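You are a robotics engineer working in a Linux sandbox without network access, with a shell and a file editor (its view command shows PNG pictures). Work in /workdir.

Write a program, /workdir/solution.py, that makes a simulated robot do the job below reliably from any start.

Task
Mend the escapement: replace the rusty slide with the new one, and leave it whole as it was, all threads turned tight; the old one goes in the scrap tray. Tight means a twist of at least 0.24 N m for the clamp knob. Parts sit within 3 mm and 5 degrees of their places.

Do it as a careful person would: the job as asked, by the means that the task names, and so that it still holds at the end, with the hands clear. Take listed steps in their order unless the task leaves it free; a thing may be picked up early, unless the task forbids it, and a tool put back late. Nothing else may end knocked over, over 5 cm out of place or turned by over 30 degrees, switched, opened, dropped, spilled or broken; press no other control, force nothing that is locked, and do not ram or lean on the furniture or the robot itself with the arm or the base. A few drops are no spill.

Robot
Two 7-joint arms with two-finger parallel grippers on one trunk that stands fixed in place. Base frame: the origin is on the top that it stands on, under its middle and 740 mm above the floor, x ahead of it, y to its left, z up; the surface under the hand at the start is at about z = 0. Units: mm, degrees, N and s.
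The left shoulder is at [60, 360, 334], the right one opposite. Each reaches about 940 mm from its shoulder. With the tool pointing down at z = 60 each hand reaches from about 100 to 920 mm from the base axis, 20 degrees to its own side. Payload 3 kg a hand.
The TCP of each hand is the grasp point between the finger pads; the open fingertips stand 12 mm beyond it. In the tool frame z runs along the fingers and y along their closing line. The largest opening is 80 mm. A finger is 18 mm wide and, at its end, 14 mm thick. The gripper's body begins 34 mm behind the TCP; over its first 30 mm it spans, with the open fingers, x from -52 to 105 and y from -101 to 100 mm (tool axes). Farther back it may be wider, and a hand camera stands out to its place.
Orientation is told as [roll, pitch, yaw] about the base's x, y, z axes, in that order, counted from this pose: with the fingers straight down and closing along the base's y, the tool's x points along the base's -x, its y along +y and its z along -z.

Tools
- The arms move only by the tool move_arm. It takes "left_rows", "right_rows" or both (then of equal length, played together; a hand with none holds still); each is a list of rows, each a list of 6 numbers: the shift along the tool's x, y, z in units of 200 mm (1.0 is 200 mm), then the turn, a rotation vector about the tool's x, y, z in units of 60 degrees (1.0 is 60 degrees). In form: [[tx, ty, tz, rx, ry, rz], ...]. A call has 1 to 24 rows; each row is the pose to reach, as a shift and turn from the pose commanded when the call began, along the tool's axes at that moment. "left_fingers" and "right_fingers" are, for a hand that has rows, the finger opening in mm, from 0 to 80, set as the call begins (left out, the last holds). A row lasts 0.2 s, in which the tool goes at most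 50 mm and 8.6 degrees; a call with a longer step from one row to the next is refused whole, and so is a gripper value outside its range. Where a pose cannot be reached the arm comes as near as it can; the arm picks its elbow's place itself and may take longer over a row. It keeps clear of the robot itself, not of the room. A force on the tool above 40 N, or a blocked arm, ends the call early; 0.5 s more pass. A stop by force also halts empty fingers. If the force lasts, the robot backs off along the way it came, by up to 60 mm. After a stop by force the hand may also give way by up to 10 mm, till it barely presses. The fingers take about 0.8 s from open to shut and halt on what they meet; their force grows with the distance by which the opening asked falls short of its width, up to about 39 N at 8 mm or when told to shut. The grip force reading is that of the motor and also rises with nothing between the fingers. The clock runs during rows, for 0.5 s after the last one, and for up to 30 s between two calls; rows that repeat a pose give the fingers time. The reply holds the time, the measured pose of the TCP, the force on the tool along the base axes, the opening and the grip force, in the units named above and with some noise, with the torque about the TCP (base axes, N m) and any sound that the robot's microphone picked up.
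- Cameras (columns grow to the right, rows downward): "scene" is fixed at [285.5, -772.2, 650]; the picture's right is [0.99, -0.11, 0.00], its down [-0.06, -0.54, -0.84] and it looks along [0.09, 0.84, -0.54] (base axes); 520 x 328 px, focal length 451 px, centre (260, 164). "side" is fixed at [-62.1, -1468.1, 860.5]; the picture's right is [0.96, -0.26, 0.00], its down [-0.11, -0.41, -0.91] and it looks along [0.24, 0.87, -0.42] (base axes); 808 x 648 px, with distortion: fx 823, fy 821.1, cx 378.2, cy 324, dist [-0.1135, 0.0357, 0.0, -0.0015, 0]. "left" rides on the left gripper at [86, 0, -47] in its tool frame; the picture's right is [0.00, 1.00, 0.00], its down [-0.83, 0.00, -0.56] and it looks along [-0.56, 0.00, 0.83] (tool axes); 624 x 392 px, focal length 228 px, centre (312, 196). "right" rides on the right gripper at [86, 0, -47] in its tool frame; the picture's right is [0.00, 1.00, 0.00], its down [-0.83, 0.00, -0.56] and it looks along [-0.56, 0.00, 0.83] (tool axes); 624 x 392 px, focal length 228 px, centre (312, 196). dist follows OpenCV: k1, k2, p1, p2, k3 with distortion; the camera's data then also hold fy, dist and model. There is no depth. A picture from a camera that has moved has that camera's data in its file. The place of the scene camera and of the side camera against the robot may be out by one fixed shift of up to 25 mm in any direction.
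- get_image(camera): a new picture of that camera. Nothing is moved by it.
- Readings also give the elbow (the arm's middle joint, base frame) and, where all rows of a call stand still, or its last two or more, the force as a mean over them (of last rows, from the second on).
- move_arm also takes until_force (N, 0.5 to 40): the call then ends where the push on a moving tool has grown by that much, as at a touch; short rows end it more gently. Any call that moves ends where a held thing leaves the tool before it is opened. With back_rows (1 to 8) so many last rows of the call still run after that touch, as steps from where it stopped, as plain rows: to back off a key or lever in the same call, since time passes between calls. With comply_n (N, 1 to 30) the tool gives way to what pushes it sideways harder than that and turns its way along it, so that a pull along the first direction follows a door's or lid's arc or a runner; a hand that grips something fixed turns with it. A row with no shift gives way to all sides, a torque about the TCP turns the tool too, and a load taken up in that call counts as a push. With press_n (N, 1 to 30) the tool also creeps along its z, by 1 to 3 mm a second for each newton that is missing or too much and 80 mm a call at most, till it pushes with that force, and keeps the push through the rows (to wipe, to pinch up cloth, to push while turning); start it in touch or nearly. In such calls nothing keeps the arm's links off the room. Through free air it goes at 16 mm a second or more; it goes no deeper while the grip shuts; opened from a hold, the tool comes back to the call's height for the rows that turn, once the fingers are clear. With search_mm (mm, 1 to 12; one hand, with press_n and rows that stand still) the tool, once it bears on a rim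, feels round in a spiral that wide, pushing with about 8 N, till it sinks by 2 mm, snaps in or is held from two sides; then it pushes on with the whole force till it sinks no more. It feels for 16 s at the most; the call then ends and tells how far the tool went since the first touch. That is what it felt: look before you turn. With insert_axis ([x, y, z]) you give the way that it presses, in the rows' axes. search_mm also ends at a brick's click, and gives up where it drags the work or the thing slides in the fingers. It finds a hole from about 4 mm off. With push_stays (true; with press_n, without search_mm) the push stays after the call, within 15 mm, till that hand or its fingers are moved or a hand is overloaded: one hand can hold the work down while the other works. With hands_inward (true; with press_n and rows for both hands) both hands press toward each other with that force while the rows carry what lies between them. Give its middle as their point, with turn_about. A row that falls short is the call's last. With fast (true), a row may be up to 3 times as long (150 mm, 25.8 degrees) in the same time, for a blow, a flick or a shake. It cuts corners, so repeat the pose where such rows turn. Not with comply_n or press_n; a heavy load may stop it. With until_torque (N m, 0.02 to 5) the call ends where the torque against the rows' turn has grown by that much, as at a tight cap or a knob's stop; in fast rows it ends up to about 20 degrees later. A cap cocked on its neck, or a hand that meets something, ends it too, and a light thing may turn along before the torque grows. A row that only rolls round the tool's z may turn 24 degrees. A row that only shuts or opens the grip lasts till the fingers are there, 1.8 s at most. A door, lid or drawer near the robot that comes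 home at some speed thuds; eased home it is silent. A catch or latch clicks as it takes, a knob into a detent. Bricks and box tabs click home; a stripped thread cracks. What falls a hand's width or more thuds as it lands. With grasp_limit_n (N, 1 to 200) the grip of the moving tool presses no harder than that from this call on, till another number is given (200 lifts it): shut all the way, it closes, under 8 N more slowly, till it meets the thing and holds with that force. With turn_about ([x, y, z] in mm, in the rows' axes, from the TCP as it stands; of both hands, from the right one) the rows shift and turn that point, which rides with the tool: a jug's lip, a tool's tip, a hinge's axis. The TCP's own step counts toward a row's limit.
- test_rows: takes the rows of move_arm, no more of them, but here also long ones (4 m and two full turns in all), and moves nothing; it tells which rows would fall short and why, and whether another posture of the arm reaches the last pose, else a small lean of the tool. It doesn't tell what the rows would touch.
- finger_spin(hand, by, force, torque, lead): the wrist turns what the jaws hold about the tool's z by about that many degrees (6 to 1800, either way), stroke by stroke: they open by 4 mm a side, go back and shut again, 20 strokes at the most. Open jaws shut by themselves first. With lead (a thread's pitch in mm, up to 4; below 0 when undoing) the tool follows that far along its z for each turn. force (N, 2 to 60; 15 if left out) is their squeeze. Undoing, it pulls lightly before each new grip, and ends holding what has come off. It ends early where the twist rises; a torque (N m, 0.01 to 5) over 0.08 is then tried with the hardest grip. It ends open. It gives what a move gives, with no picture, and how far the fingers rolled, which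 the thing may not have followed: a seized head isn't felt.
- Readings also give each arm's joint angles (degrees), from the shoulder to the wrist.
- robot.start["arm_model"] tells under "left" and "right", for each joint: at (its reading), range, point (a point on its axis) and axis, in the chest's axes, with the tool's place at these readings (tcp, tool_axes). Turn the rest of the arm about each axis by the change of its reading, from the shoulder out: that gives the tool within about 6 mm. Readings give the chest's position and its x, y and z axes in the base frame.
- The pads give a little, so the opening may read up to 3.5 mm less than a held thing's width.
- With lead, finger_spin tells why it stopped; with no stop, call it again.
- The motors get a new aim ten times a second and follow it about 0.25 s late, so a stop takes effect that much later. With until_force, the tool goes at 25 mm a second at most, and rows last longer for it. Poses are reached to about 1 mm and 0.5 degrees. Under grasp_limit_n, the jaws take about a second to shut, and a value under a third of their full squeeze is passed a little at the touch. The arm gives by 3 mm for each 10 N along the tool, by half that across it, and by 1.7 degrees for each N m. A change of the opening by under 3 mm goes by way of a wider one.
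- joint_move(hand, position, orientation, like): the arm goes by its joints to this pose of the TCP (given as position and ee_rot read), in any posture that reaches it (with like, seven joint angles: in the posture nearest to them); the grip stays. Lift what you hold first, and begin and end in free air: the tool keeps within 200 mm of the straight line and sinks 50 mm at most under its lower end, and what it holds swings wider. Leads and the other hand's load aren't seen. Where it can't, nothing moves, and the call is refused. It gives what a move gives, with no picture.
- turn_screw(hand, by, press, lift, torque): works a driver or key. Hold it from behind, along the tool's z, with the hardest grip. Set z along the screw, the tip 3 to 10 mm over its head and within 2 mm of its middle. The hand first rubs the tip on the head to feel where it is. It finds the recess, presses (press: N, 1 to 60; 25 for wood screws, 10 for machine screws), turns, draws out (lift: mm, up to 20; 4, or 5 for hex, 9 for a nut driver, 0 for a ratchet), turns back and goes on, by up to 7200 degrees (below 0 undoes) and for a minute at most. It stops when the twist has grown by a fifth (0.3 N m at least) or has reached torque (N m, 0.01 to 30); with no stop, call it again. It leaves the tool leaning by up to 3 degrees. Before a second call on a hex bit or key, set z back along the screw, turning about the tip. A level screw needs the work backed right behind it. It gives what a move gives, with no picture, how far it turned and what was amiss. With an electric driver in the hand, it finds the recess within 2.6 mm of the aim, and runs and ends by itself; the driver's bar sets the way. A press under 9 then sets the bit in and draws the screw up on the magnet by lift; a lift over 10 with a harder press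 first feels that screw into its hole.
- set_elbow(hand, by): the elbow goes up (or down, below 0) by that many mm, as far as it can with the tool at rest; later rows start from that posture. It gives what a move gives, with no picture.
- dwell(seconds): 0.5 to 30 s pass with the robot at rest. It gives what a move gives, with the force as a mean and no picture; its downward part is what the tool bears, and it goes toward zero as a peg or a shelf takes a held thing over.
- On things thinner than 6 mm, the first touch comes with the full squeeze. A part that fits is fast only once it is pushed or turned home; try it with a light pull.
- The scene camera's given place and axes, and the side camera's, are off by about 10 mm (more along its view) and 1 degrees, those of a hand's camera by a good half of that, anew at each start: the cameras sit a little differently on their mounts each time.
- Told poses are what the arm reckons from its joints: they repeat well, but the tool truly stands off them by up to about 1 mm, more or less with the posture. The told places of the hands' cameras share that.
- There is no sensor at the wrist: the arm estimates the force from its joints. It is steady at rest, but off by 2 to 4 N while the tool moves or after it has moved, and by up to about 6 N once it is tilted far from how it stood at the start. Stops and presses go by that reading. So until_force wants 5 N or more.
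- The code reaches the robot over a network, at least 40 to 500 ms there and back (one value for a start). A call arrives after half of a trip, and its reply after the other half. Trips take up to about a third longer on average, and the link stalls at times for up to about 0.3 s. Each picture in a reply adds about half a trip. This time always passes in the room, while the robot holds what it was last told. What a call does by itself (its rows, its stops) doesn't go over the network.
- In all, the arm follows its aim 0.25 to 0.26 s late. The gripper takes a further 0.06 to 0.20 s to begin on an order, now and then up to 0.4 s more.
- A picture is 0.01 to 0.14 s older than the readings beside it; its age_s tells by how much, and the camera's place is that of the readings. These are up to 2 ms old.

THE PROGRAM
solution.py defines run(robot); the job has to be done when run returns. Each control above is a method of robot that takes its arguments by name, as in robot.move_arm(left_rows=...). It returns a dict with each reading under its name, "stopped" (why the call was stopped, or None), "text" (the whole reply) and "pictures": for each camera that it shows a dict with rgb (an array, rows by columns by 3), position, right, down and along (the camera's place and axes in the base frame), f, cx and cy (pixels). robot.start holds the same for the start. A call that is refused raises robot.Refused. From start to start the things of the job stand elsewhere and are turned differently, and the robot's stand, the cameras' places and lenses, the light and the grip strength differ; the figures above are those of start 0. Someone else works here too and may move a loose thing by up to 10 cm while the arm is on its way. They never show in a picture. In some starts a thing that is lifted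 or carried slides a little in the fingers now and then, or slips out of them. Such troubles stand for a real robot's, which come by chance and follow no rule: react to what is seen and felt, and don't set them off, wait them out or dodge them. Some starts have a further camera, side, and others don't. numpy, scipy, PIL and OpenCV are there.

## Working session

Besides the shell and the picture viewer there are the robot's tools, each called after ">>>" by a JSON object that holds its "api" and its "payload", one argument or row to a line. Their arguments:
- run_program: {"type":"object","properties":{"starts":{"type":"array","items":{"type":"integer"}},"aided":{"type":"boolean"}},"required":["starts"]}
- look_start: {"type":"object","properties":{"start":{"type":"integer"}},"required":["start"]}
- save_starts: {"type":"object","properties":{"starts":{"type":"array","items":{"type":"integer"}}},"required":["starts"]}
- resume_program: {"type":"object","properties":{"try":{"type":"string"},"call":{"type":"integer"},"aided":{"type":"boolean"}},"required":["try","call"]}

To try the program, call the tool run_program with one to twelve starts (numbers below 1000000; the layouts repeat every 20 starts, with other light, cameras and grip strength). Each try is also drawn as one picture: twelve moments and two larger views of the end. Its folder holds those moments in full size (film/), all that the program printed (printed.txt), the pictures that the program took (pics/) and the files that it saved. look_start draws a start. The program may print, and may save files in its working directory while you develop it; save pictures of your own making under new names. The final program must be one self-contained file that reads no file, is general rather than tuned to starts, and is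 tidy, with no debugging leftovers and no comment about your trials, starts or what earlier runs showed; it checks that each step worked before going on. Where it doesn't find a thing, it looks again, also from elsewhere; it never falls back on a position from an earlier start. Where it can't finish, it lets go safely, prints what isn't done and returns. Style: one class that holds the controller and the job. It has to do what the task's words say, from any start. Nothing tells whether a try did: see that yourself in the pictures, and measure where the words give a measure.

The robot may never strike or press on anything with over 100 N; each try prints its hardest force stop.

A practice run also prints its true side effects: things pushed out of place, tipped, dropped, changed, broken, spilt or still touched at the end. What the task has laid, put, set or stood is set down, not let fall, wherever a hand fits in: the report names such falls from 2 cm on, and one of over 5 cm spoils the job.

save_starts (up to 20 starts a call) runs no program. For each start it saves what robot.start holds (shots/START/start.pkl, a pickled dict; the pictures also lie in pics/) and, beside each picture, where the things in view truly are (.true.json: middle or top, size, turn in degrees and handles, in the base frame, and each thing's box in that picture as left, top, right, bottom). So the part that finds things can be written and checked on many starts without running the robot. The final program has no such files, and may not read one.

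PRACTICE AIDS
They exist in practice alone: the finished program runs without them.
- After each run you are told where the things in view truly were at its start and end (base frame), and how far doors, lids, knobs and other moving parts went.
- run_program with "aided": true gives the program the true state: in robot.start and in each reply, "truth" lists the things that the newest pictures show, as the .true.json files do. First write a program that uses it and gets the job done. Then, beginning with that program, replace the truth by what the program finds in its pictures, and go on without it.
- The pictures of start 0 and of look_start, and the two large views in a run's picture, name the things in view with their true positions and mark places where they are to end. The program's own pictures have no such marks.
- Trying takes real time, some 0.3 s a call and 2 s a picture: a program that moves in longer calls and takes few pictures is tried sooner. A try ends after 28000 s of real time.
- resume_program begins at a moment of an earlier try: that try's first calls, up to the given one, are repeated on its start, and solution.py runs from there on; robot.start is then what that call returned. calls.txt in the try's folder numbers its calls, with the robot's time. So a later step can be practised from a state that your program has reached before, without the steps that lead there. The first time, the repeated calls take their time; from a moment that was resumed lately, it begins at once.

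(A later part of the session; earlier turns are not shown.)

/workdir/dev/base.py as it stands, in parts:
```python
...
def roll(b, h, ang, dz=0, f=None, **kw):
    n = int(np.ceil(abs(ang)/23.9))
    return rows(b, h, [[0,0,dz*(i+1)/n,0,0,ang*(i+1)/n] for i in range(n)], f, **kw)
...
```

View /workdir/v/m.png

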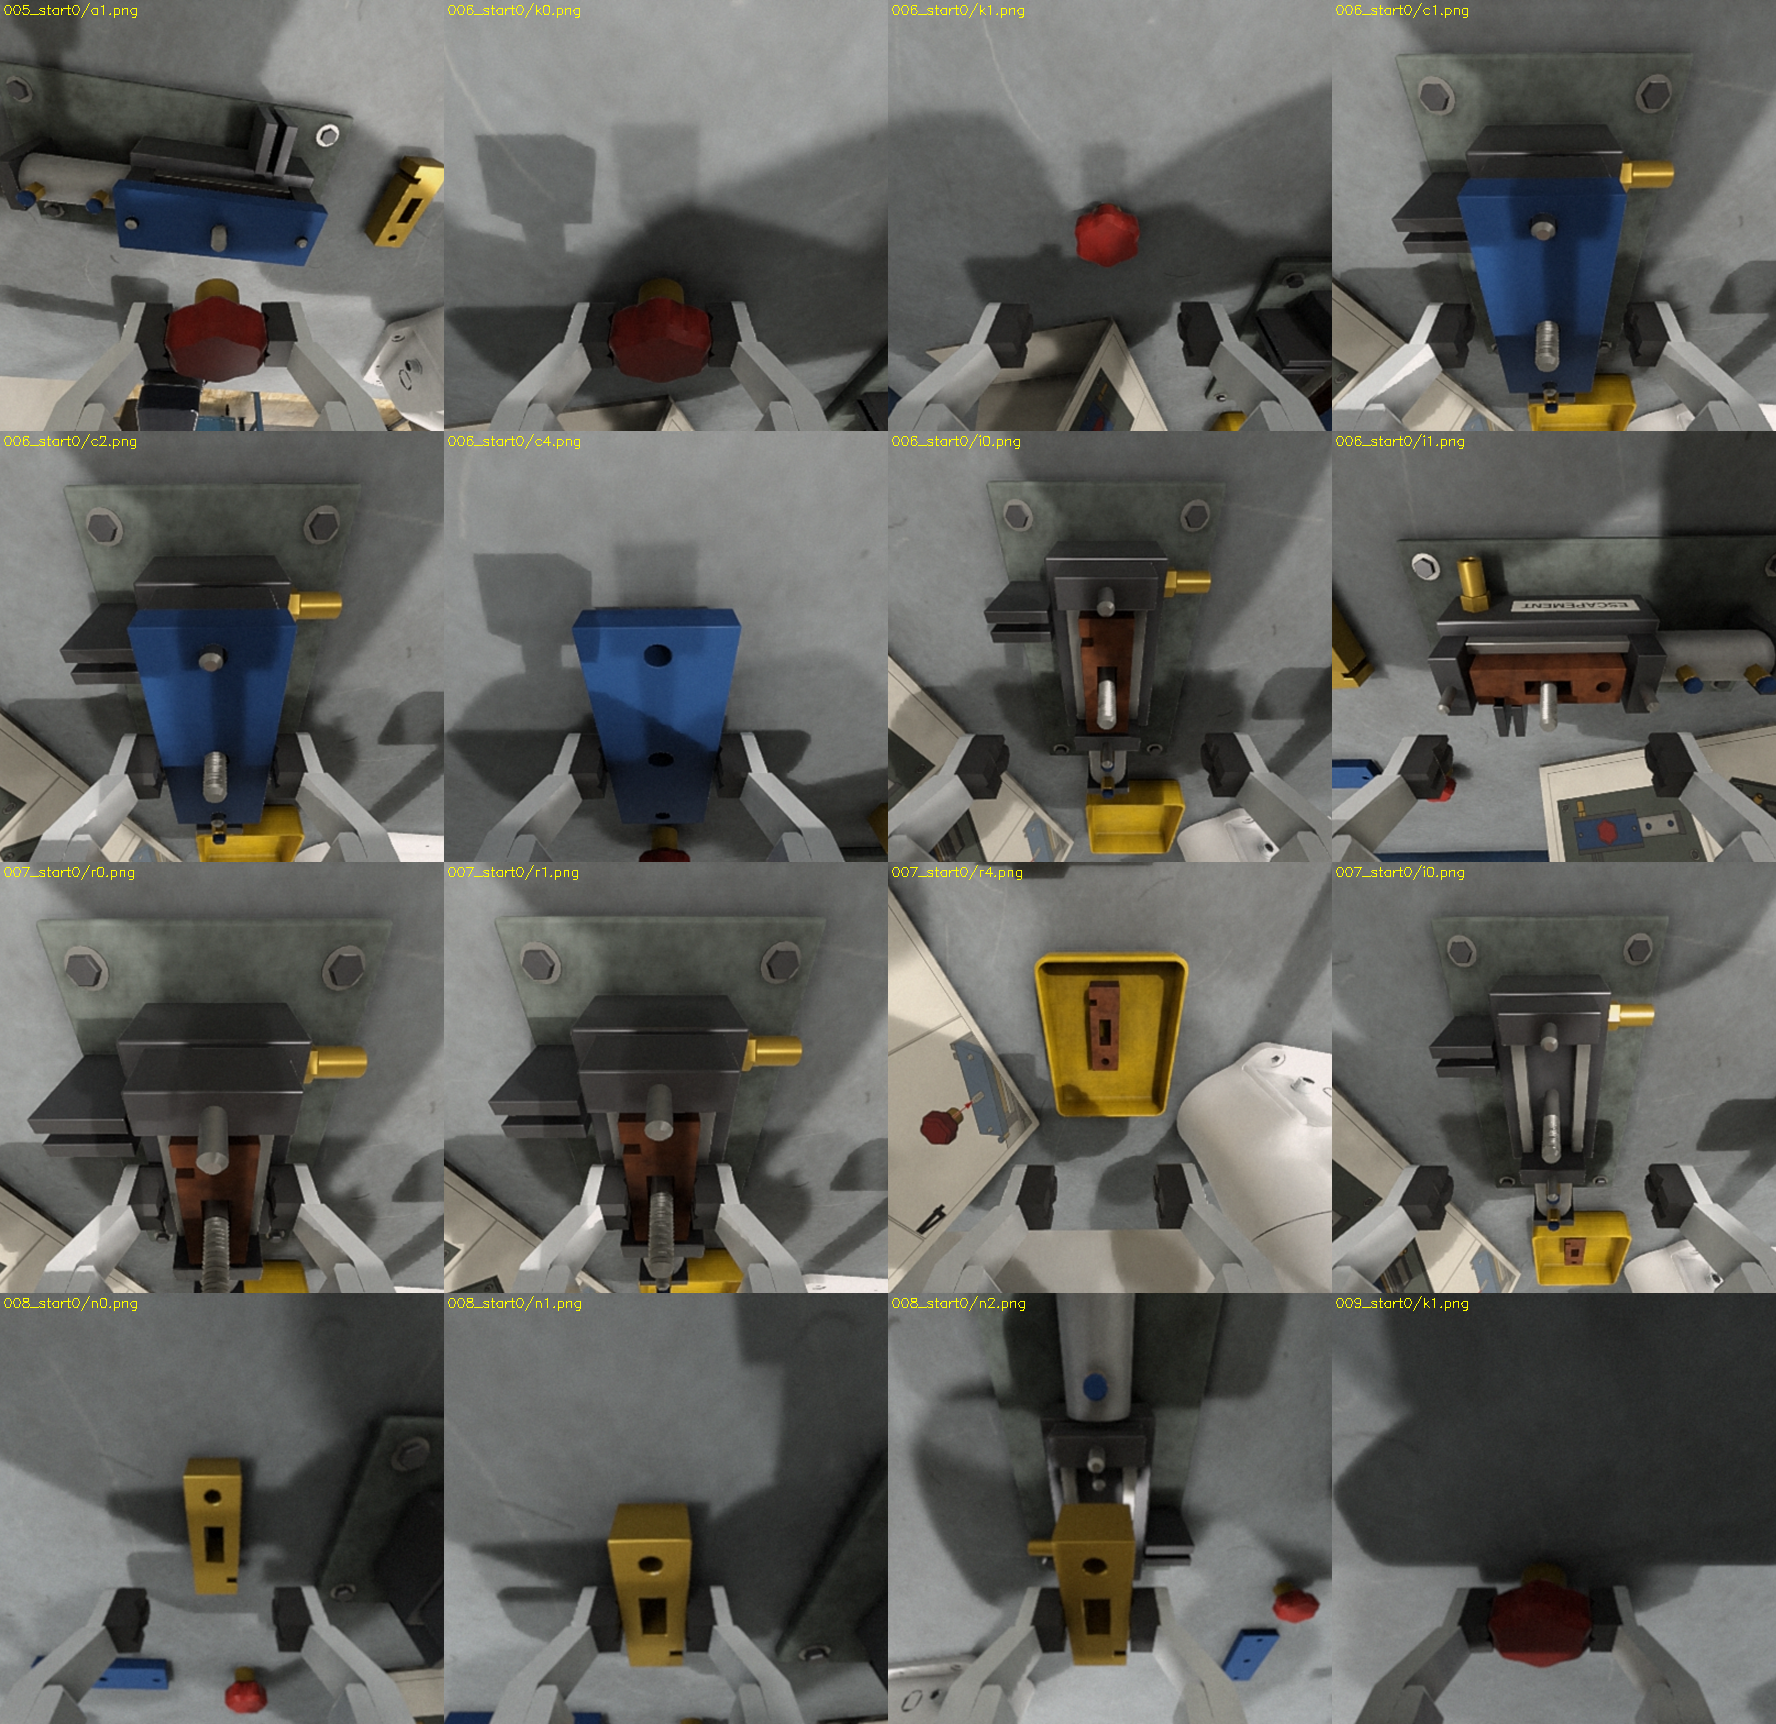

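```bash
cd /workdir
cat > dev/vis.py <<'E'
import cv2, numpy as np, pickle
from types import SimpleNamespace as NS
from scipy import ndimage
from scipy.optimize import least_squares
from scipy.spatial.transform import Rotation

def frame(x=0., y=0., z=0., yaw=0.):
    c, s = np.cos(np.radians(yaw)), np.sin(np.radians(yaw))
    return np.array([[c, -s, 0, x], [s, c, 0, y], [0, 0, 1, z], [0, 0, 0, 1.]])
def nudge(d):
    T = np.eye(4); T[:3, :3] = cv2.Rodrigues(np.radians(np.array(d[3:6], float)))[0]; T[:3, 3] = d[:3]; return T
def carry(T, P): return P @ T[:3, :3].T + T[:3, 3]
def heading(T): return np.degrees(np.arctan2(T[1, 0], T[0, 0]))
def block(l, w, z0, z1): return np.array([[x, y, z] for x in (-l/2, l/2) for y in (-w/2, w/2) for z in (z0, z1)])
def mkview(pic, hand):
    T = np.eye(4); T[:3, :3] = Rotation.from_matrix(np.c_[pic['right'], pic['down'], pic['along']]).as_matrix(); T[:3, 3] = pic['position']
    rgb = cv2.GaussianBlur(pic['rgb'].astype(np.float32), (0, 0), 0.7) + 6
    raw = rgb
    r, g, b = cv2.split(rgb)
    r = r / np.median(r / g); b = b / np.median(b / g)
    u, v = np.log(r / g), np.log(b / g)
    glare = np.maximum(raw[..., :2].min(2) - max(200, np.percentile(g, 80) + 25), 0)
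    col = dict(blue=((v - u > 0.45) & (v > 0.18), b - r), red=((u > 0.6) & (v > -0.42), r - g),
               brass=(((v < -0.33) & (u > 0.02) & (u < 0.5)) | (glare > 10), np.maximum((r + g) / 2 - b, 0) + 2 * glare),
               rust=((u > 0.36) & (u<1.0) & (v < -0.1) & (v > -0.9), r - g),
               yellow=((v < -1.1) & (u < 0.5), g - b))
    return NS(hand=hand, told=T, f=pic['f'], c=np.array([pic['cx'], pic['cy']]), col=col, rgb=pic['rgb'], grey=g)
def project(view, cam, P, fs=1.):
    q = (P - cam[:3, 3]) @ cam[:3, :3]
    return q[:, :2] / np.maximum(q[:, 2:], 5) * view.f * fs + view.c - 0.5
def backproject(view, cam, px, z):
    d = np.c_[(px + 0.5 - view.c) / view.f, np.ones(len(px))] @ cam[:3, :3].T
    return cam[:3, 3] + d * ((z - cam[2, 3]) / np.minimum(d[:, 2], -0.05))[:, None]
def blobs(view, colour):
    mask, strength = view.col[colour]
    mask = cv2.morphologyEx(mask.astype(np.uint8), cv2.MORPH_CLOSE, np.ones((3, 3), np.uint8))
    out = []
    for c in cv2.findContours(mask, cv2.RETR_EXTERNAL, cv2.CHAIN_APPROX_NONE)[0]:
        if cv2.contourArea(c) < 25: continue
        p = c[:, 0].astype(float)
        s = ndimage.gaussian_filter1d(p, 1.5, axis=0, mode='wrap')
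        t = np.roll(s, -1, 0) - np.roll(s, 1, 0)
        n = np.c_[-t[:, 1], t[:, 0]] / (np.hypot(*t.T)[:, None] + 1e-6)
        steps = np.linspace(-2.5, 2.5, 11)
        e = s + 0.5 * n
        for _ in range(2):
            q = e[:, None] + steps[:, None] * n[:, None]
            prof = ndimage.map_coordinates(strength, [q[..., 1], q[..., 0]], order=1, mode='nearest')
            span = prof[:, :1] - prof[:, -1:]
            share = np.clip((prof - prof[:, -1:]) / np.maximum(span, 1), 0, 1)
            e = e + n * np.clip(np.trapezoid(share, steps) - 2.5, -1, 1)[:, None]
        ok = (span[:, 0] > 4) & (p.min(1) > 2) & (p[:, 0] < mask.shape[1] - 3) & (p[:, 1] < mask.shape[0] - 3)
        out.append(NS(outline=p, edge=e[ok]))
    return out
def outside(pieces, px):
    best = np.full(len(px), 1e3)
    for q in pieces:
        h = cv2.convexHull(q.astype(np.float32), returnPoints=False)[:, 0]
        a = q[h]; t = np.roll(a, -1, 0) - a
        n = np.c_[t[:, 1], -t[:, 0]] / (np.hypot(*t.T)[:, None] + 1e-9)
        best = np.minimum(best, (px @ n.T - (a * n).sum(1)).max(1))
    return best
def load(f, hand):
    d = pickle.load(open(f, 'rb')); v = mkview(d['pic'], hand); v.d = d; return v
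E
cat > dev/t1.py <<'E'
import sys; sys.path.insert(0,'dev')
from vis import *
COVER=[block(116,42,0,10)]
def calib(views, K, free_f=False, size=False):
    data=[]
    for v in views:
        sil=[project(v,v.told,carry(K@frame(z=63),COVER[0]))]
        e=np.vstack([b.edge for b in blobs(v,'blue')]); e=e[np.abs(outside(sil,e))<25]
        data.append(e)
    def res(x,c,raw=False):
        C=nudge(x[:6]); P=K@frame(x[6],x[7],63,x[8]); out=[]
        cov=[block(116+x[10]*size,42+x[11]*size,0,10)]
        for v,e in zip(views,data):
            r=outside([project(v,v.told@C,carry(P,cov[0]),1+x[9]*free_f/100)],e)
            out.append(r if raw else r/np.sqrt(1+(r/c)**2)*0.5)
        if raw: return out
        return np.r_[np.concatenate(out),x[:3]/5,x[3:6]/0.6,x[9]/2,x[10:]/2]
    x=np.zeros(12)
    for c in (10,3,1,0.6): x=least_squares(res,x,args=(c,),diff_step=None,xtol=1e-4,ftol=1e-4).x
    return x,res(x,1,True),data
if __name__=='__main__':
    np.set_printoptions(precision=2,suppress=True,linewidth=200)
    for n in (14,21,22,29,32,36,38,39):
        T=pickle.load(open(f'runs/012_start{n}/truth.pkl','rb')); K=frame(*T['cover plate']['centre'][:2],0,-90)
        for h in ('left','right'):
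            V=[load(f'runs/012_start{n}/{h}{i}.pkl',h) for i in range(5)]
            for ff,sz in ((0,0),(1,1)):
                x,r,data=calib(V,K,ff,sz)
                print(n,h.ljust(5),x,[f'{np.median(np.abs(q)):.2f}' for q in r])
E
time python3 dev/t1.py
```

```text
14 left  [ 6.91 -3.32  1.55 -0.08  0.19  0.07  0.09 -0.01  0.09  0.    0.    0.  ] ['0.21', '0.23', '0.30', '0.30', '0.36']
14 left  [ 6.95 -2.98  2.56 -0.04  0.15  0.13  0.08 -0.    0.06  0.48 -1.28 -0.75] ['0.21', '0.21', '0.22', '0.26', '0.23']
14 right [ 1.31  1.9   1.62  0.17 -0.1   0.23 -0.78 -0.16  0.26  0.    0.    0.  ] ['0.45', '0.36', '0.36', '0.36', '0.36']
14 right [ 1.18  1.99  4.07  0.24 -0.04  0.26 -0.81 -0.17  0.26 -2.08  0.1   0.07] ['0.29', '0.31', '0.25', '0.32', '0.31']
21 left  [-3.03 -6.1  -2.18 -0.64  0.03  0.11  0.12  0.55 -0.13  0.    0.    0.  ] ['0.20', '0.19', '0.33', '0.30', '0.27']
21 left  [-3.16 -5.78 -1.25 -0.59  0.08  0.07  0.14  0.55 -0.08  0.09 -0.72 -0.58] ['0.13', '0.15', '0.26', '0.23', '0.22']
21 right [ 1.42  1.09 -9.51  0.11 -0.15 -0.28  0.01  0.22 -0.42  0.    0.    0.  ] ['0.30', '0.19', '0.23', '0.33', '0.18']
21 right [ 1.54  1.06 -6.9   0.11 -0.19 -0.32 -0.06  0.21 -0.41 -2.11  0.27  0.06] ['0.23', '0.17', '0.17', '0.28', '0.19']
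22 left  [ 0.26 -2.83  9.09 -0.2   0.34  0.56  0.46 -0.04 -0.28  0.    0.    0.  ] ['0.17', '0.25', '0.47', '0.26', '0.47']
22 left  [ 0.27 -2.84  8.77 -0.21  0.35  0.56  0.46 -0.03 -0.28  0.26  0.07 -0.06] ['0.17', '0.24', '0.46', '0.25', '0.53']
22 right [-2.08  3.07 -7.36 -0.33 -0.23 -0.56 -0.12  0.6   0.36  0.    0.    0.  ] ['0.23', '0.25', '0.27', '0.28', '0.14']
22 right [-2.22  3.03 -5.6  -0.34 -0.16 -0.51 -0.3   0.58  0.32 -1.57  0.58  0.05] ['0.19', '0.23', '0.23', '0.21', '0.15']
29 left  [-0.38  8.54 -0.97  0.21 -0.18 -0.06  0.33  0.49 -0.22  0.    0.    0.  ] ['0.28', '0.24', '0.51', '0.31', '0.36']
29 left  [-0.36  8.53 -1.5   0.2  -0.19 -0.1   0.28  0.48 -0.17  0.71 -0.31 -0.07] ['0.32', '0.29', '0.44', '0.30', '0.35']
29 right [  3.33 -13.11  -1.18  -0.11  -0.16   0.12   0.11   0.48  -0.27   0.     0.     0.  ] ['0.21', '0.24', '0.27', '0.50', '0.12']
29 right [  3.21 -12.96   0.54  -0.06  -0.12   0.1    0.14   0.49  -0.25  -1.24   0.07  -0.09] ['0.15', '0.17', '0.22', '0.55', '0.18']
32 left  [-2.05 -5.19 -3.35 -0.21  0.08 -0.13  0.26 -0.04 -0.28  0.    0.    0.  ] ['0.19', '0.24', '0.38', '0.27', '0.31']
32 left  [-1.95 -4.93 -2.15 -0.15  0.04 -0.17  0.28 -0.04 -0.26 -0.39 -0.48 -0.4 ] ['0.18', '0.22', '0.31', '0.21', '0.34']
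32 right [ 0.35 -4.03 -7.07 -0.11  0.34 -0.15  0.14  0.49  0.45  0.    0.    0.  ] ['0.19', '0.32', '0.25', '0.40', '0.21']
32 right [ 0.2  -4.13 -5.24 -0.13  0.42 -0.14  0.01  0.48  0.45 -1.8   0.72  0.08] ['0.28', '0.21', '0.18', '0.32', '0.24']
36 left  [ 8.24  2.02  5.73  0.12 -0.09  0.17 -0.15  0.23 -0.2   0.    0.    0.  ] ['0.22', '0.26', '0.49', '0.19', '0.21']
36 left  [ 8.32  2.15  6.04  0.14 -0.13  0.23 -0.13  0.24 -0.26  0.22 -0.26 -0.33] ['0.21', '0.22', '0.45', '0.14', '0.25']
36 right [ 1.26 -0.09  9.47 -0.17 -0.03 -0.16  0.09 -0.21  0.25  0.    0.    0.  ] ['0.18', '0.16', '0.15', '0.22', '0.14']
36 right [ 1.22 -0.17  9.98 -0.2  -0.01 -0.14  0.   -0.21  0.23 -0.76  0.49  0.06] ['0.12', '0.15', '0.15', '0.15', '0.20']
38 left  [-0.3  -5.84  1.84 -0.14  0.17  0.25 -0.12  0.39 -0.05  0.    0.    0.  ] ['0.20', '0.24', '0.27', '0.24', '0.36']
38 left  [-0.09 -5.67  2.35 -0.11  0.1   0.37 -0.03  0.38 -0.19 -0.05 -0.12 -0.31] ['0.14', '0.18', '0.20', '0.25', '0.47']
38 right [ 3.92  3.57  5.25 -0.38 -0.12 -0.1   0.43  0.31  0.11  0.    0.    0.  ] ['0.32', '0.34', '0.20', '0.41', '0.52']
38 right [ 3.79  3.79  7.14 -0.3  -0.08 -0.12  0.44  0.3   0.14 -0.4  -1.31 -0.44] ['0.25', '0.36', '0.18', '0.39', '0.22']
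39 left  [-0.81  3.01 20.39  0.11 -0.06 -0.17  0.25  0.2  -0.05  0.    0.    0.  ] ['0.22', '0.23', '0.24', '0.20', '0.14']
39 left  [-0.81  3.06 20.47  0.11 -0.06 -0.18  0.24  0.2  -0.03  0.16 -0.1  -0.2 ] ['0.18', '0.17', '0.25', '0.14', '0.21']
39 right [  2.81 -10.24   3.79  -0.23   0.43   0.12  -0.38  -0.32   0.01   0.     0.     0.  ] ['0.33', '0.28', '0.20', '0.31', '0.24']
39 right [  2.61 -10.08   5.67  -0.17   0.51   0.11  -0.42  -0.33   0.03  -1.35  -0.18  -0.13] ['0.24', '0.25', '0.16', '0.29', '0.19']
real	0m13.443s
user	0m22.379s
sys	0m0.442s
```

```bash
cd /workdir && cat > dev/t2.py <<'E'
import sys; sys.path.insert(0,'dev')
from vis import *
from t1 import calib
np.set_printoptions(precision=2,suppress=True,linewidth=200)
def knob(R,Rv,z0,z1,z2,z3,s0,s3,p):
    pcs=[]
    a=np.radians(np.arange(-30,31,10)); r=Rv+(R-Rv)*((1+np.cos(6*a))/2)**p
    for k in range(3):
        b=np.r_[a,a+np.pi]+k*np.pi/3; rr=np.r_[r,r]
        pcs.append(np.vstack([np.c_[s*rr*np.cos(b),s*rr*np.sin(b),np.full(len(b),z)] for s,z in ((s0,z0),(1,z1),(1,z2),(s3,z3))]))
    return pcs
D=[]
for n in (14,21,36,38):
    T=pickle.load(open(f'runs/012_start{n}/truth.pkl','rb')); K=frame(*T['cover plate']['centre'][:2],0,-90)
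    for h in ('left','right'):
        V=[load(f'runs/012_start{n}/{h}{i}.pkl',h) for i in range(5)]
        x,r,_=calib(V,K); P=K@frame(x[6],x[7],72,x[8]+30)
        for v in V:
            cam=v.told@nudge(x[:6]); e=np.vstack([b.edge for b in blobs(v,'red')])
            e=e[np.abs(outside([project(v,cam,carry(P,block(36,36,14,29)))],e))<25]
            D.append((v,cam,P,e))
def res(x,c=1):
    pcs=knob(*x)
    r=np.concatenate([outside([project(v,cam,carry(P,q)) for q in pcs],e) for v,cam,P,e in D])
    return r/np.sqrt(1+(r/c)**2)
x=np.array([18,16,15,17,27,29,.9,.9,1])
for c in (3,1): x=least_squares(res,x,args=(c,),xtol=1e-4,ftol=1e-4).x; print(x,np.median(np.abs(res(x,100))))
ims=[]
for v,cam,P,e in [D[i] for i in (0,1,2,3,4,21,22,26,27,29)]:
    c=project(v,cam,carry(P,np.array([[0,0,18.]])))[0].astype(int); im=cv2.resize(np.clip(v.rgb[c[1]-55:c[1]+55,c[0]-55:c[0]+55]*1.5,0,255).astype(np.uint8)[:,:,::-1],None,fx=3.4,fy=3.4,interpolation=cv2.INTER_CUBIC)
    for q in knob(*x):
        h=cv2.convexHull(((project(v,cam,carry(P,q))-(c-55)+.5)*3.4).astype(np.int32)); 
        for p in h[:,0]: cv2.circle(im,tuple(int(t) for t in p),1,(0,255,0),-1)
    ims.append(im)
cv2.imwrite('v/m.png',np.vstack([np.hstack(ims[:5]),np.hstack(ims[5:])]))
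E
time python3 dev/t2.py
```

```text
[19.01 15.86 18.26 17.73 27.09 30.54  1.    0.82  0.93] 0.3308117014329418
[19.03 15.94 18.78 17.74 27.11 30.52  1.    0.82  0.94] 0.3248295589050276
real	0m7.042s
user	0m10.048s
sys	0m0.665s
```

View /workdir/v/m.png

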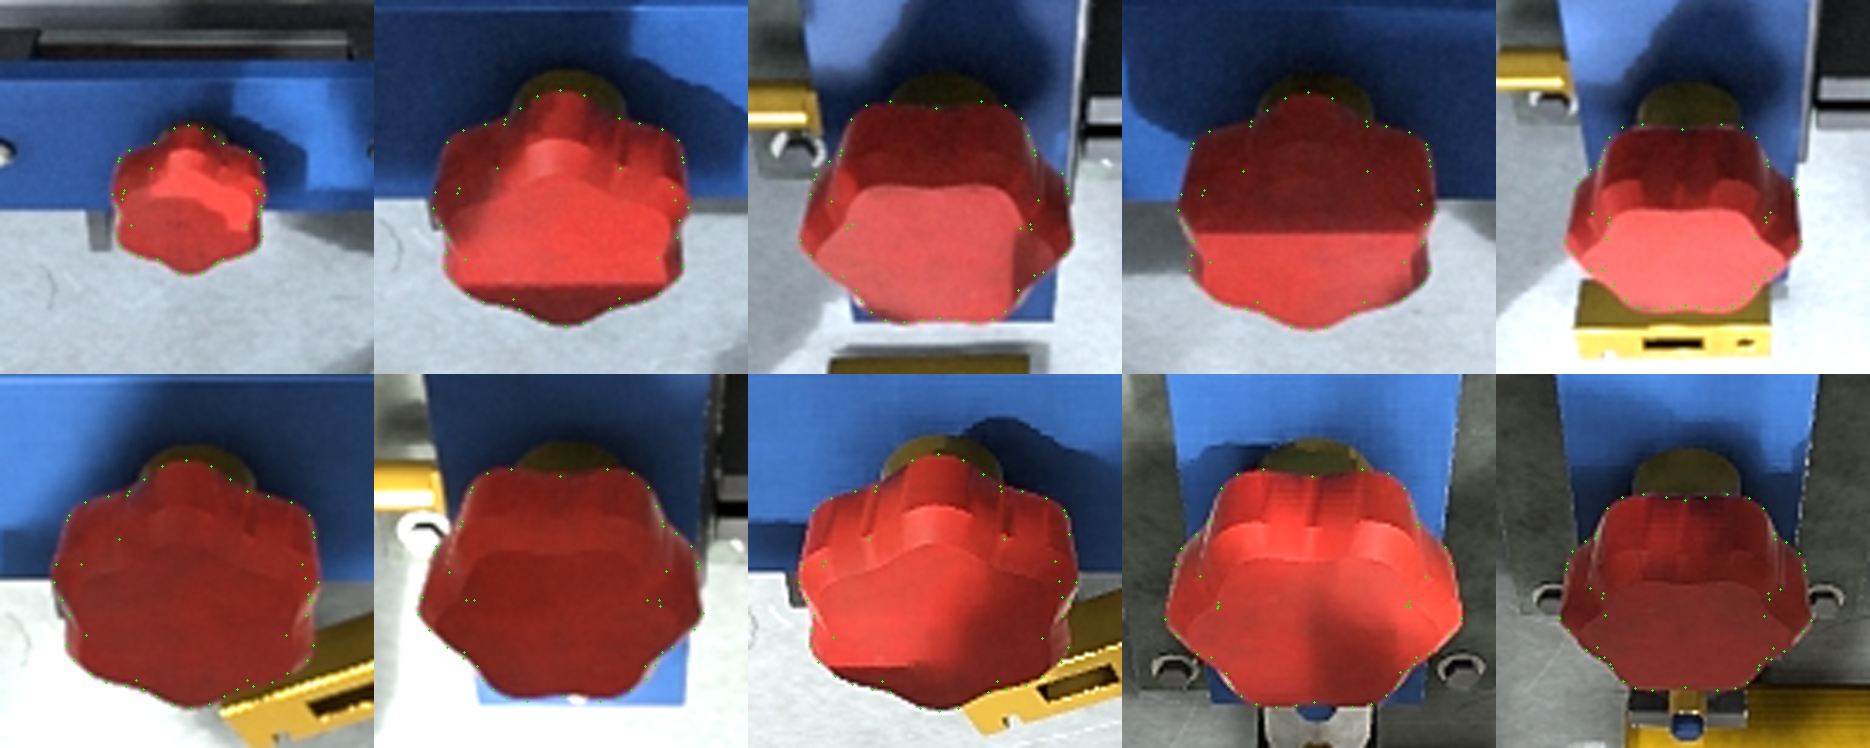

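```bash
cd /workdir
cat > dev/t3.py <<'E'
import sys,time,json; sys.path.insert(0,'dev')
from vis import *
from t1 import calib
np.set_printoptions(precision=2,suppress=True,linewidth=200)
def cloud(views,cams):
    def detail(v):
        g=np.log(v.grey); return cv2.Sobel(g,cv2.CV_32F,1,0)/8
    box=lambda a: cv2.blur(a,(7,7))
    ref,cam=views[1],cams[1]; a=detail(ref); aa=box(a*a); size=a.shape[::-1]
    corners=np.array([[200,100],[420,100],[420,250],[200,250.]])
    heights=cam[2,3]-1/np.linspace(1/(cam[2,3]+15),1/(cam[2,3]-290),150)
    others=[(views[i],cams[i],detail(views[i])) for i in (0,2)]
    S=[]
    for z in heights:
        P=backproject(ref,cam,corners,z); s=[]
        for v,c,b in others:
            H=cv2.getPerspectiveTransform(corners.astype(np.float32),project(v,c,P).astype(np.float32))
            w=cv2.warpPerspective(b,H,size,flags=cv2.INTER_LINEAR|cv2.WARP_INVERSE_MAP)
            s.append(2*box(a*w)/(aa+box(w*w)+1e-4))
        S.append(np.minimum(*s))
    S=np.array(S); k=S.argmax(0); best=S.max(0)
    rival=np.where(np.abs(np.arange(len(S))[:,None,None]-k)>4,S,0).max(0)
    ok=(best>0.6)&(rival<best-0.2)
    y,x=np.nonzero(ok); z=heights[k[ok]]
    return backproject(ref,cam,np.c_[x,y].astype(float),z),ok,heights[k]
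ims=[]
for n in (14,21,22,29,32,36,38,39):
    T=pickle.load(open(f'runs/012_start{n}/truth.pkl','rb')); K=frame(*T['cover plate']['centre'][:2],0,-90)
    V=[load(f'runs/012_start{n}/right{i}.pkl','right') for i in range(5)]
    x,r,_=calib(V,K)
    V=[load(f'runs/012_start{n}/sv{i}.pkl','right') for i in range(3)]
    t=time.time(); P,ok,Z=cloud(V,[v.told@nudge(x[:6]) for v in V]); print(n,len(P),time.time()-t)
    im=np.full((450,460,3),40,np.uint8)
    f=lambda p:(int((p[1]+400)/2),int(p[0]/2))
    for p in P[np.argsort(P[:,2])]:
        cv2.circle(im,f(p),0,tuple(int(c) for c in cv2.applyColorMap(np.uint8([[np.clip(p[2],0,255)]]),cv2.COLORMAP_TURBO)[0,0]),-1)
    L=T['leaflet']; F=frame(*L['centre'][:2],0,L['yaw']); c=carry(F,block(420,193,0,0))[[0,2,6,4]]
    cv2.polylines(im,[np.array([f(p) for p in c])],True,(255,255,255),1); ims.append(im)
cv2.imwrite('v/m.png',np.vstack([np.hstack(ims[:4]),np.hstack(ims[4:])]))
E
time python3 dev/t3.py
```

```text
14 21755 2.896623373031616
21 21361 3.1639862060546875
22 15712 3.393834114074707
29 23075 2.657891035079956
32 21219 2.7192087173461914
36 24558 2.718292474746704
38 17315 2.9550750255584717
39 18162 2.5159802436828613
real	8m11.822s
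user	8m4.288s
sys	0m9.503s
```

View /workdir/v/m.png

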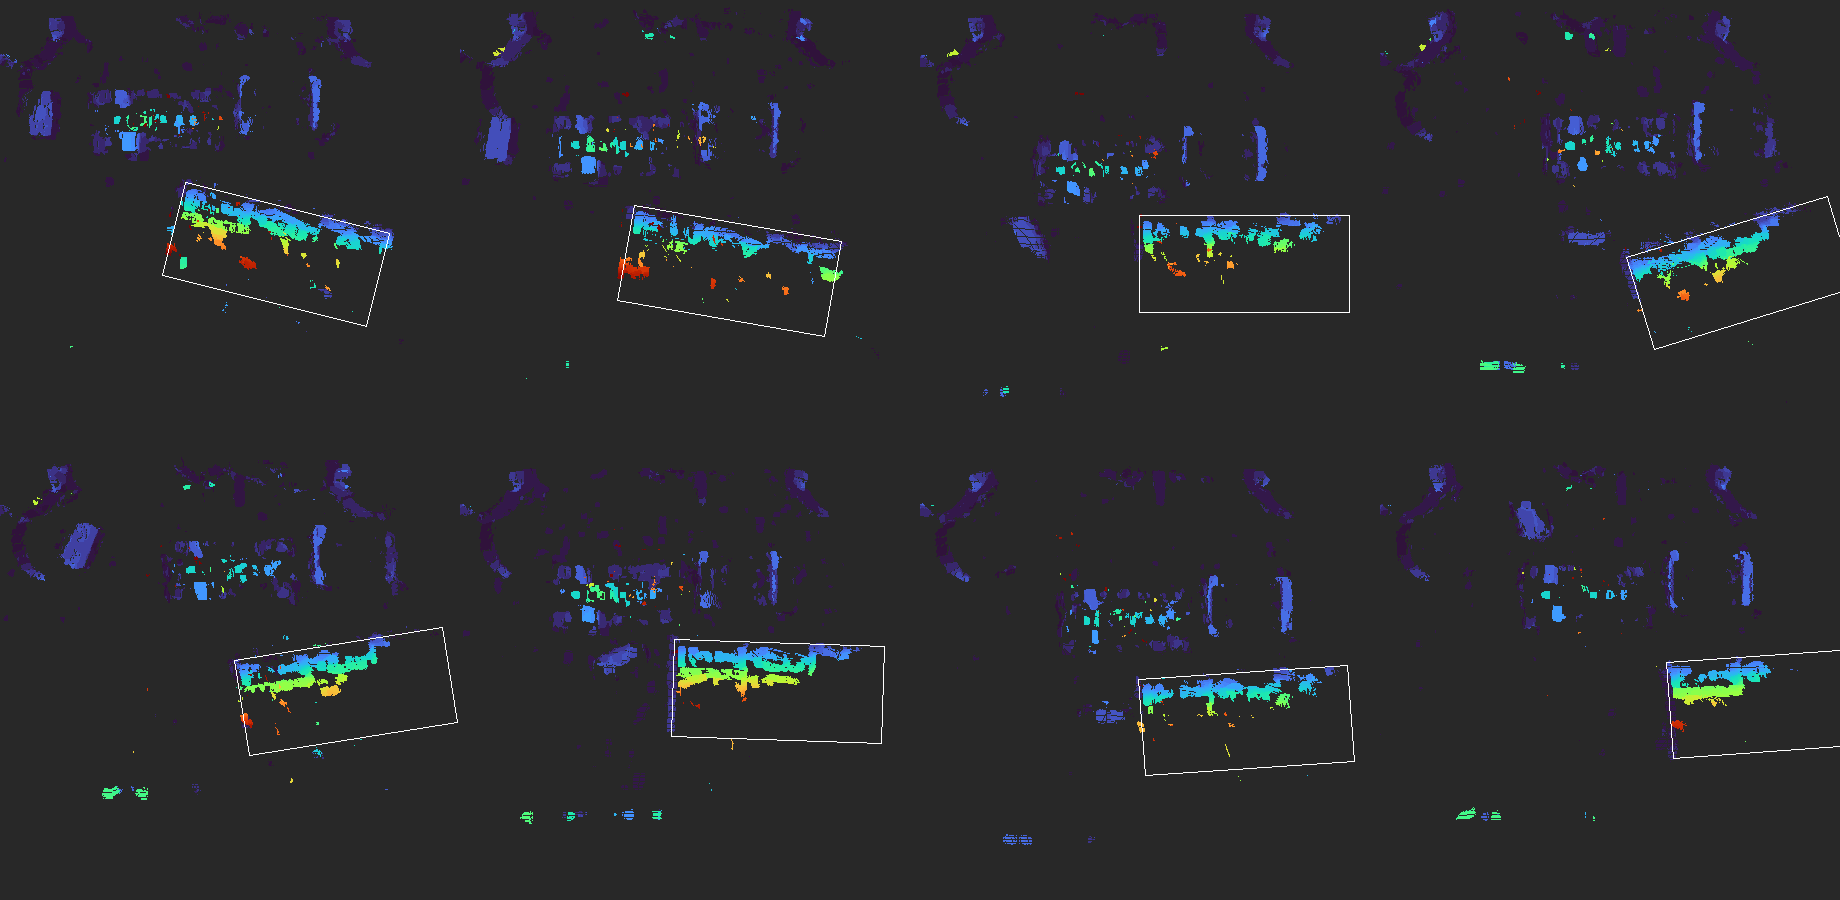

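```bash
cd /workdir
cat > dev/t4.py <<'E'
import sys,time,json; sys.path.insert(0,'dev')
from vis import *
from t1 import calib
np.set_printoptions(precision=2,suppress=True,linewidth=200)
def rect(v,cam,F,z,xr,yr,s):
    X,Y=np.meshgrid(np.arange(xr[0],xr[1],1/s),np.arange(yr[1],yr[0],-1/s)); P=carry(F,np.c_[X.ravel(),Y.ravel(),np.full(X.size,z)])
    q=project(v,cam,P).astype(np.float32).reshape(*X.shape,2)
    im=np.clip(cv2.remap(v.rgb,q[...,0],q[...,1],cv2.INTER_CUBIC)[:,:,::-1]*1.3,0,255).astype(np.uint8).copy()
    for x in range(int(np.ceil(xr[0]/10))*10,xr[1],10):
        for y in range(int(np.ceil(yr[0]/10))*10,yr[1],10): cv2.circle(im,(int((x-xr[0])*s),int((yr[1]-y)*s)),3 if x%50==0 and y%50==0 else 1,(0,255,0) if (x or y) else (0,0,255),-1)
    return im
n=36
T=pickle.load(open(f'runs/012_start{n}/truth.pkl','rb')); K=frame(*T['cover plate']['centre'][:2],0,-90)
V=[load(f'runs/012_start{n}/left{i}.pkl','left') for i in range(5)]
x,r,_=calib(V,K); C=nudge(x[:6]); K=K@frame(x[6],x[7],0,x[8])
# caps
for col,guesses in (('blue',([-72,0,75],[-108,0,75])),):
  for g in guesses:
    obs=[]
    for v in V:
        p=project(v,v.told@C,carry(K,np.array([g],float)))[0]
        c=[b.outline.mean(0) for b in blobs(v,col) if len(b.outline)<120]
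        c=[q for q in c if np.linalg.norm(q-p)<25]
        if c: obs.append((v,min(c,key=lambda q:np.linalg.norm(q-p))))
    s=least_squares(lambda P:np.concatenate([project(v,v.told@C,carry(K,P[None]))[0]-q for v,q in obs]),np.array(g,float),loss='cauchy'); print(col,s.x,len(obs),s.fun)
ims=[rect(V[i],V[i].told@C,K,z,(-150,110),(-70,70),3.5) for i,z in ((1,8),(3,8),(1,42),(3,45))]
v=load(f'runs/012_start{n}/ns1.pkl','left'); S=T['new slide']; F=frame(*S['centre'][:2],0,S['yaw'])
a=rect(v,v.told@C,F,20,(-65,65),(-35,35),7)
VR=[load(f'runs/012_start{n}/right{i}.pkl','right') for i in range(5)]; xr,_,_=calib(VR,K)
v=load(f'runs/012_start{n}/sv2.pkl','right'); S=T['scrap tray']; F=frame(*S['centre'][:2],0,S['yaw'])
b=rect(v,v.told@nudge(xr[:6]),F,30,(-130,130),(-70,70),3.5)
cv2.imwrite('v/m.png',np.vstack([np.hstack(ims[:2]),np.hstack(ims[2:]),np.hstack([a,b])]))
for f,pts in (('runs/006_start0/i1.pkl',[(90,215),(120,235)]),('runs/007_start0/r4.pkl',[(200,170),(195,120)]),('runs/007_start0/r1.pkl',[(170,300)]),('runs/005_start0/a1.pkl',[(197,262)]),('runs/009_start0/k1.pkl',[(190,252)])):
    d=pickle.load(open(f,'rb')); rgb=cv2.GaussianBlur(d['pic']['rgb'].astype(np.float32),(0,0),1)+6; r,g,b=cv2.split(rgb); u=np.log(r/g); w=np.log(b/g); u-=np.median(u); w-=np.median(w)
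    print(f,[(u[y,x+110].round(2),w[y,x+110].round(2),g[y,x+110].round()) for x,y in pts])
E
time python3 dev/t4.py
```

```text
blue [-74.58  -0.06  62.87] 5 [ 0.31 -0.16  0.27  0.27 -0.06  0.28  0.29 -0.07  0.09 -0.24]
blue [-112.61   -0.1    63.02] 4 [-0.22 -0.35 -0.12  0.2   0.01  0.25  0.08 -0.15]
runs/006_start0/i1.pkl [(np.float32(0.01), np.float32(0.0), np.float32(82.0)), (np.float32(0.05), np.float32(0.0), np.float32(47.0))]
runs/007_start0/r4.pkl [(np.float32(0.51), np.float32(-0.39), np.float32(69.0)), (np.float32(0.49), np.float32(-0.38), np.float32(67.0))]
runs/007_start0/r1.pkl [(np.float32(0.4), np.float32(-0.27), np.float32(29.0))]
runs/005_start0/a1.pkl [(np.float32(0.25), np.float32(-0.98), np.float32(74.0))]
runs/009_start0/k1.pkl [(np.float32(0.22), np.float32(-0.79), np.float32(30.0))]
real	0m4.427s
user	0m3.621s
sys	0m0.564s
```

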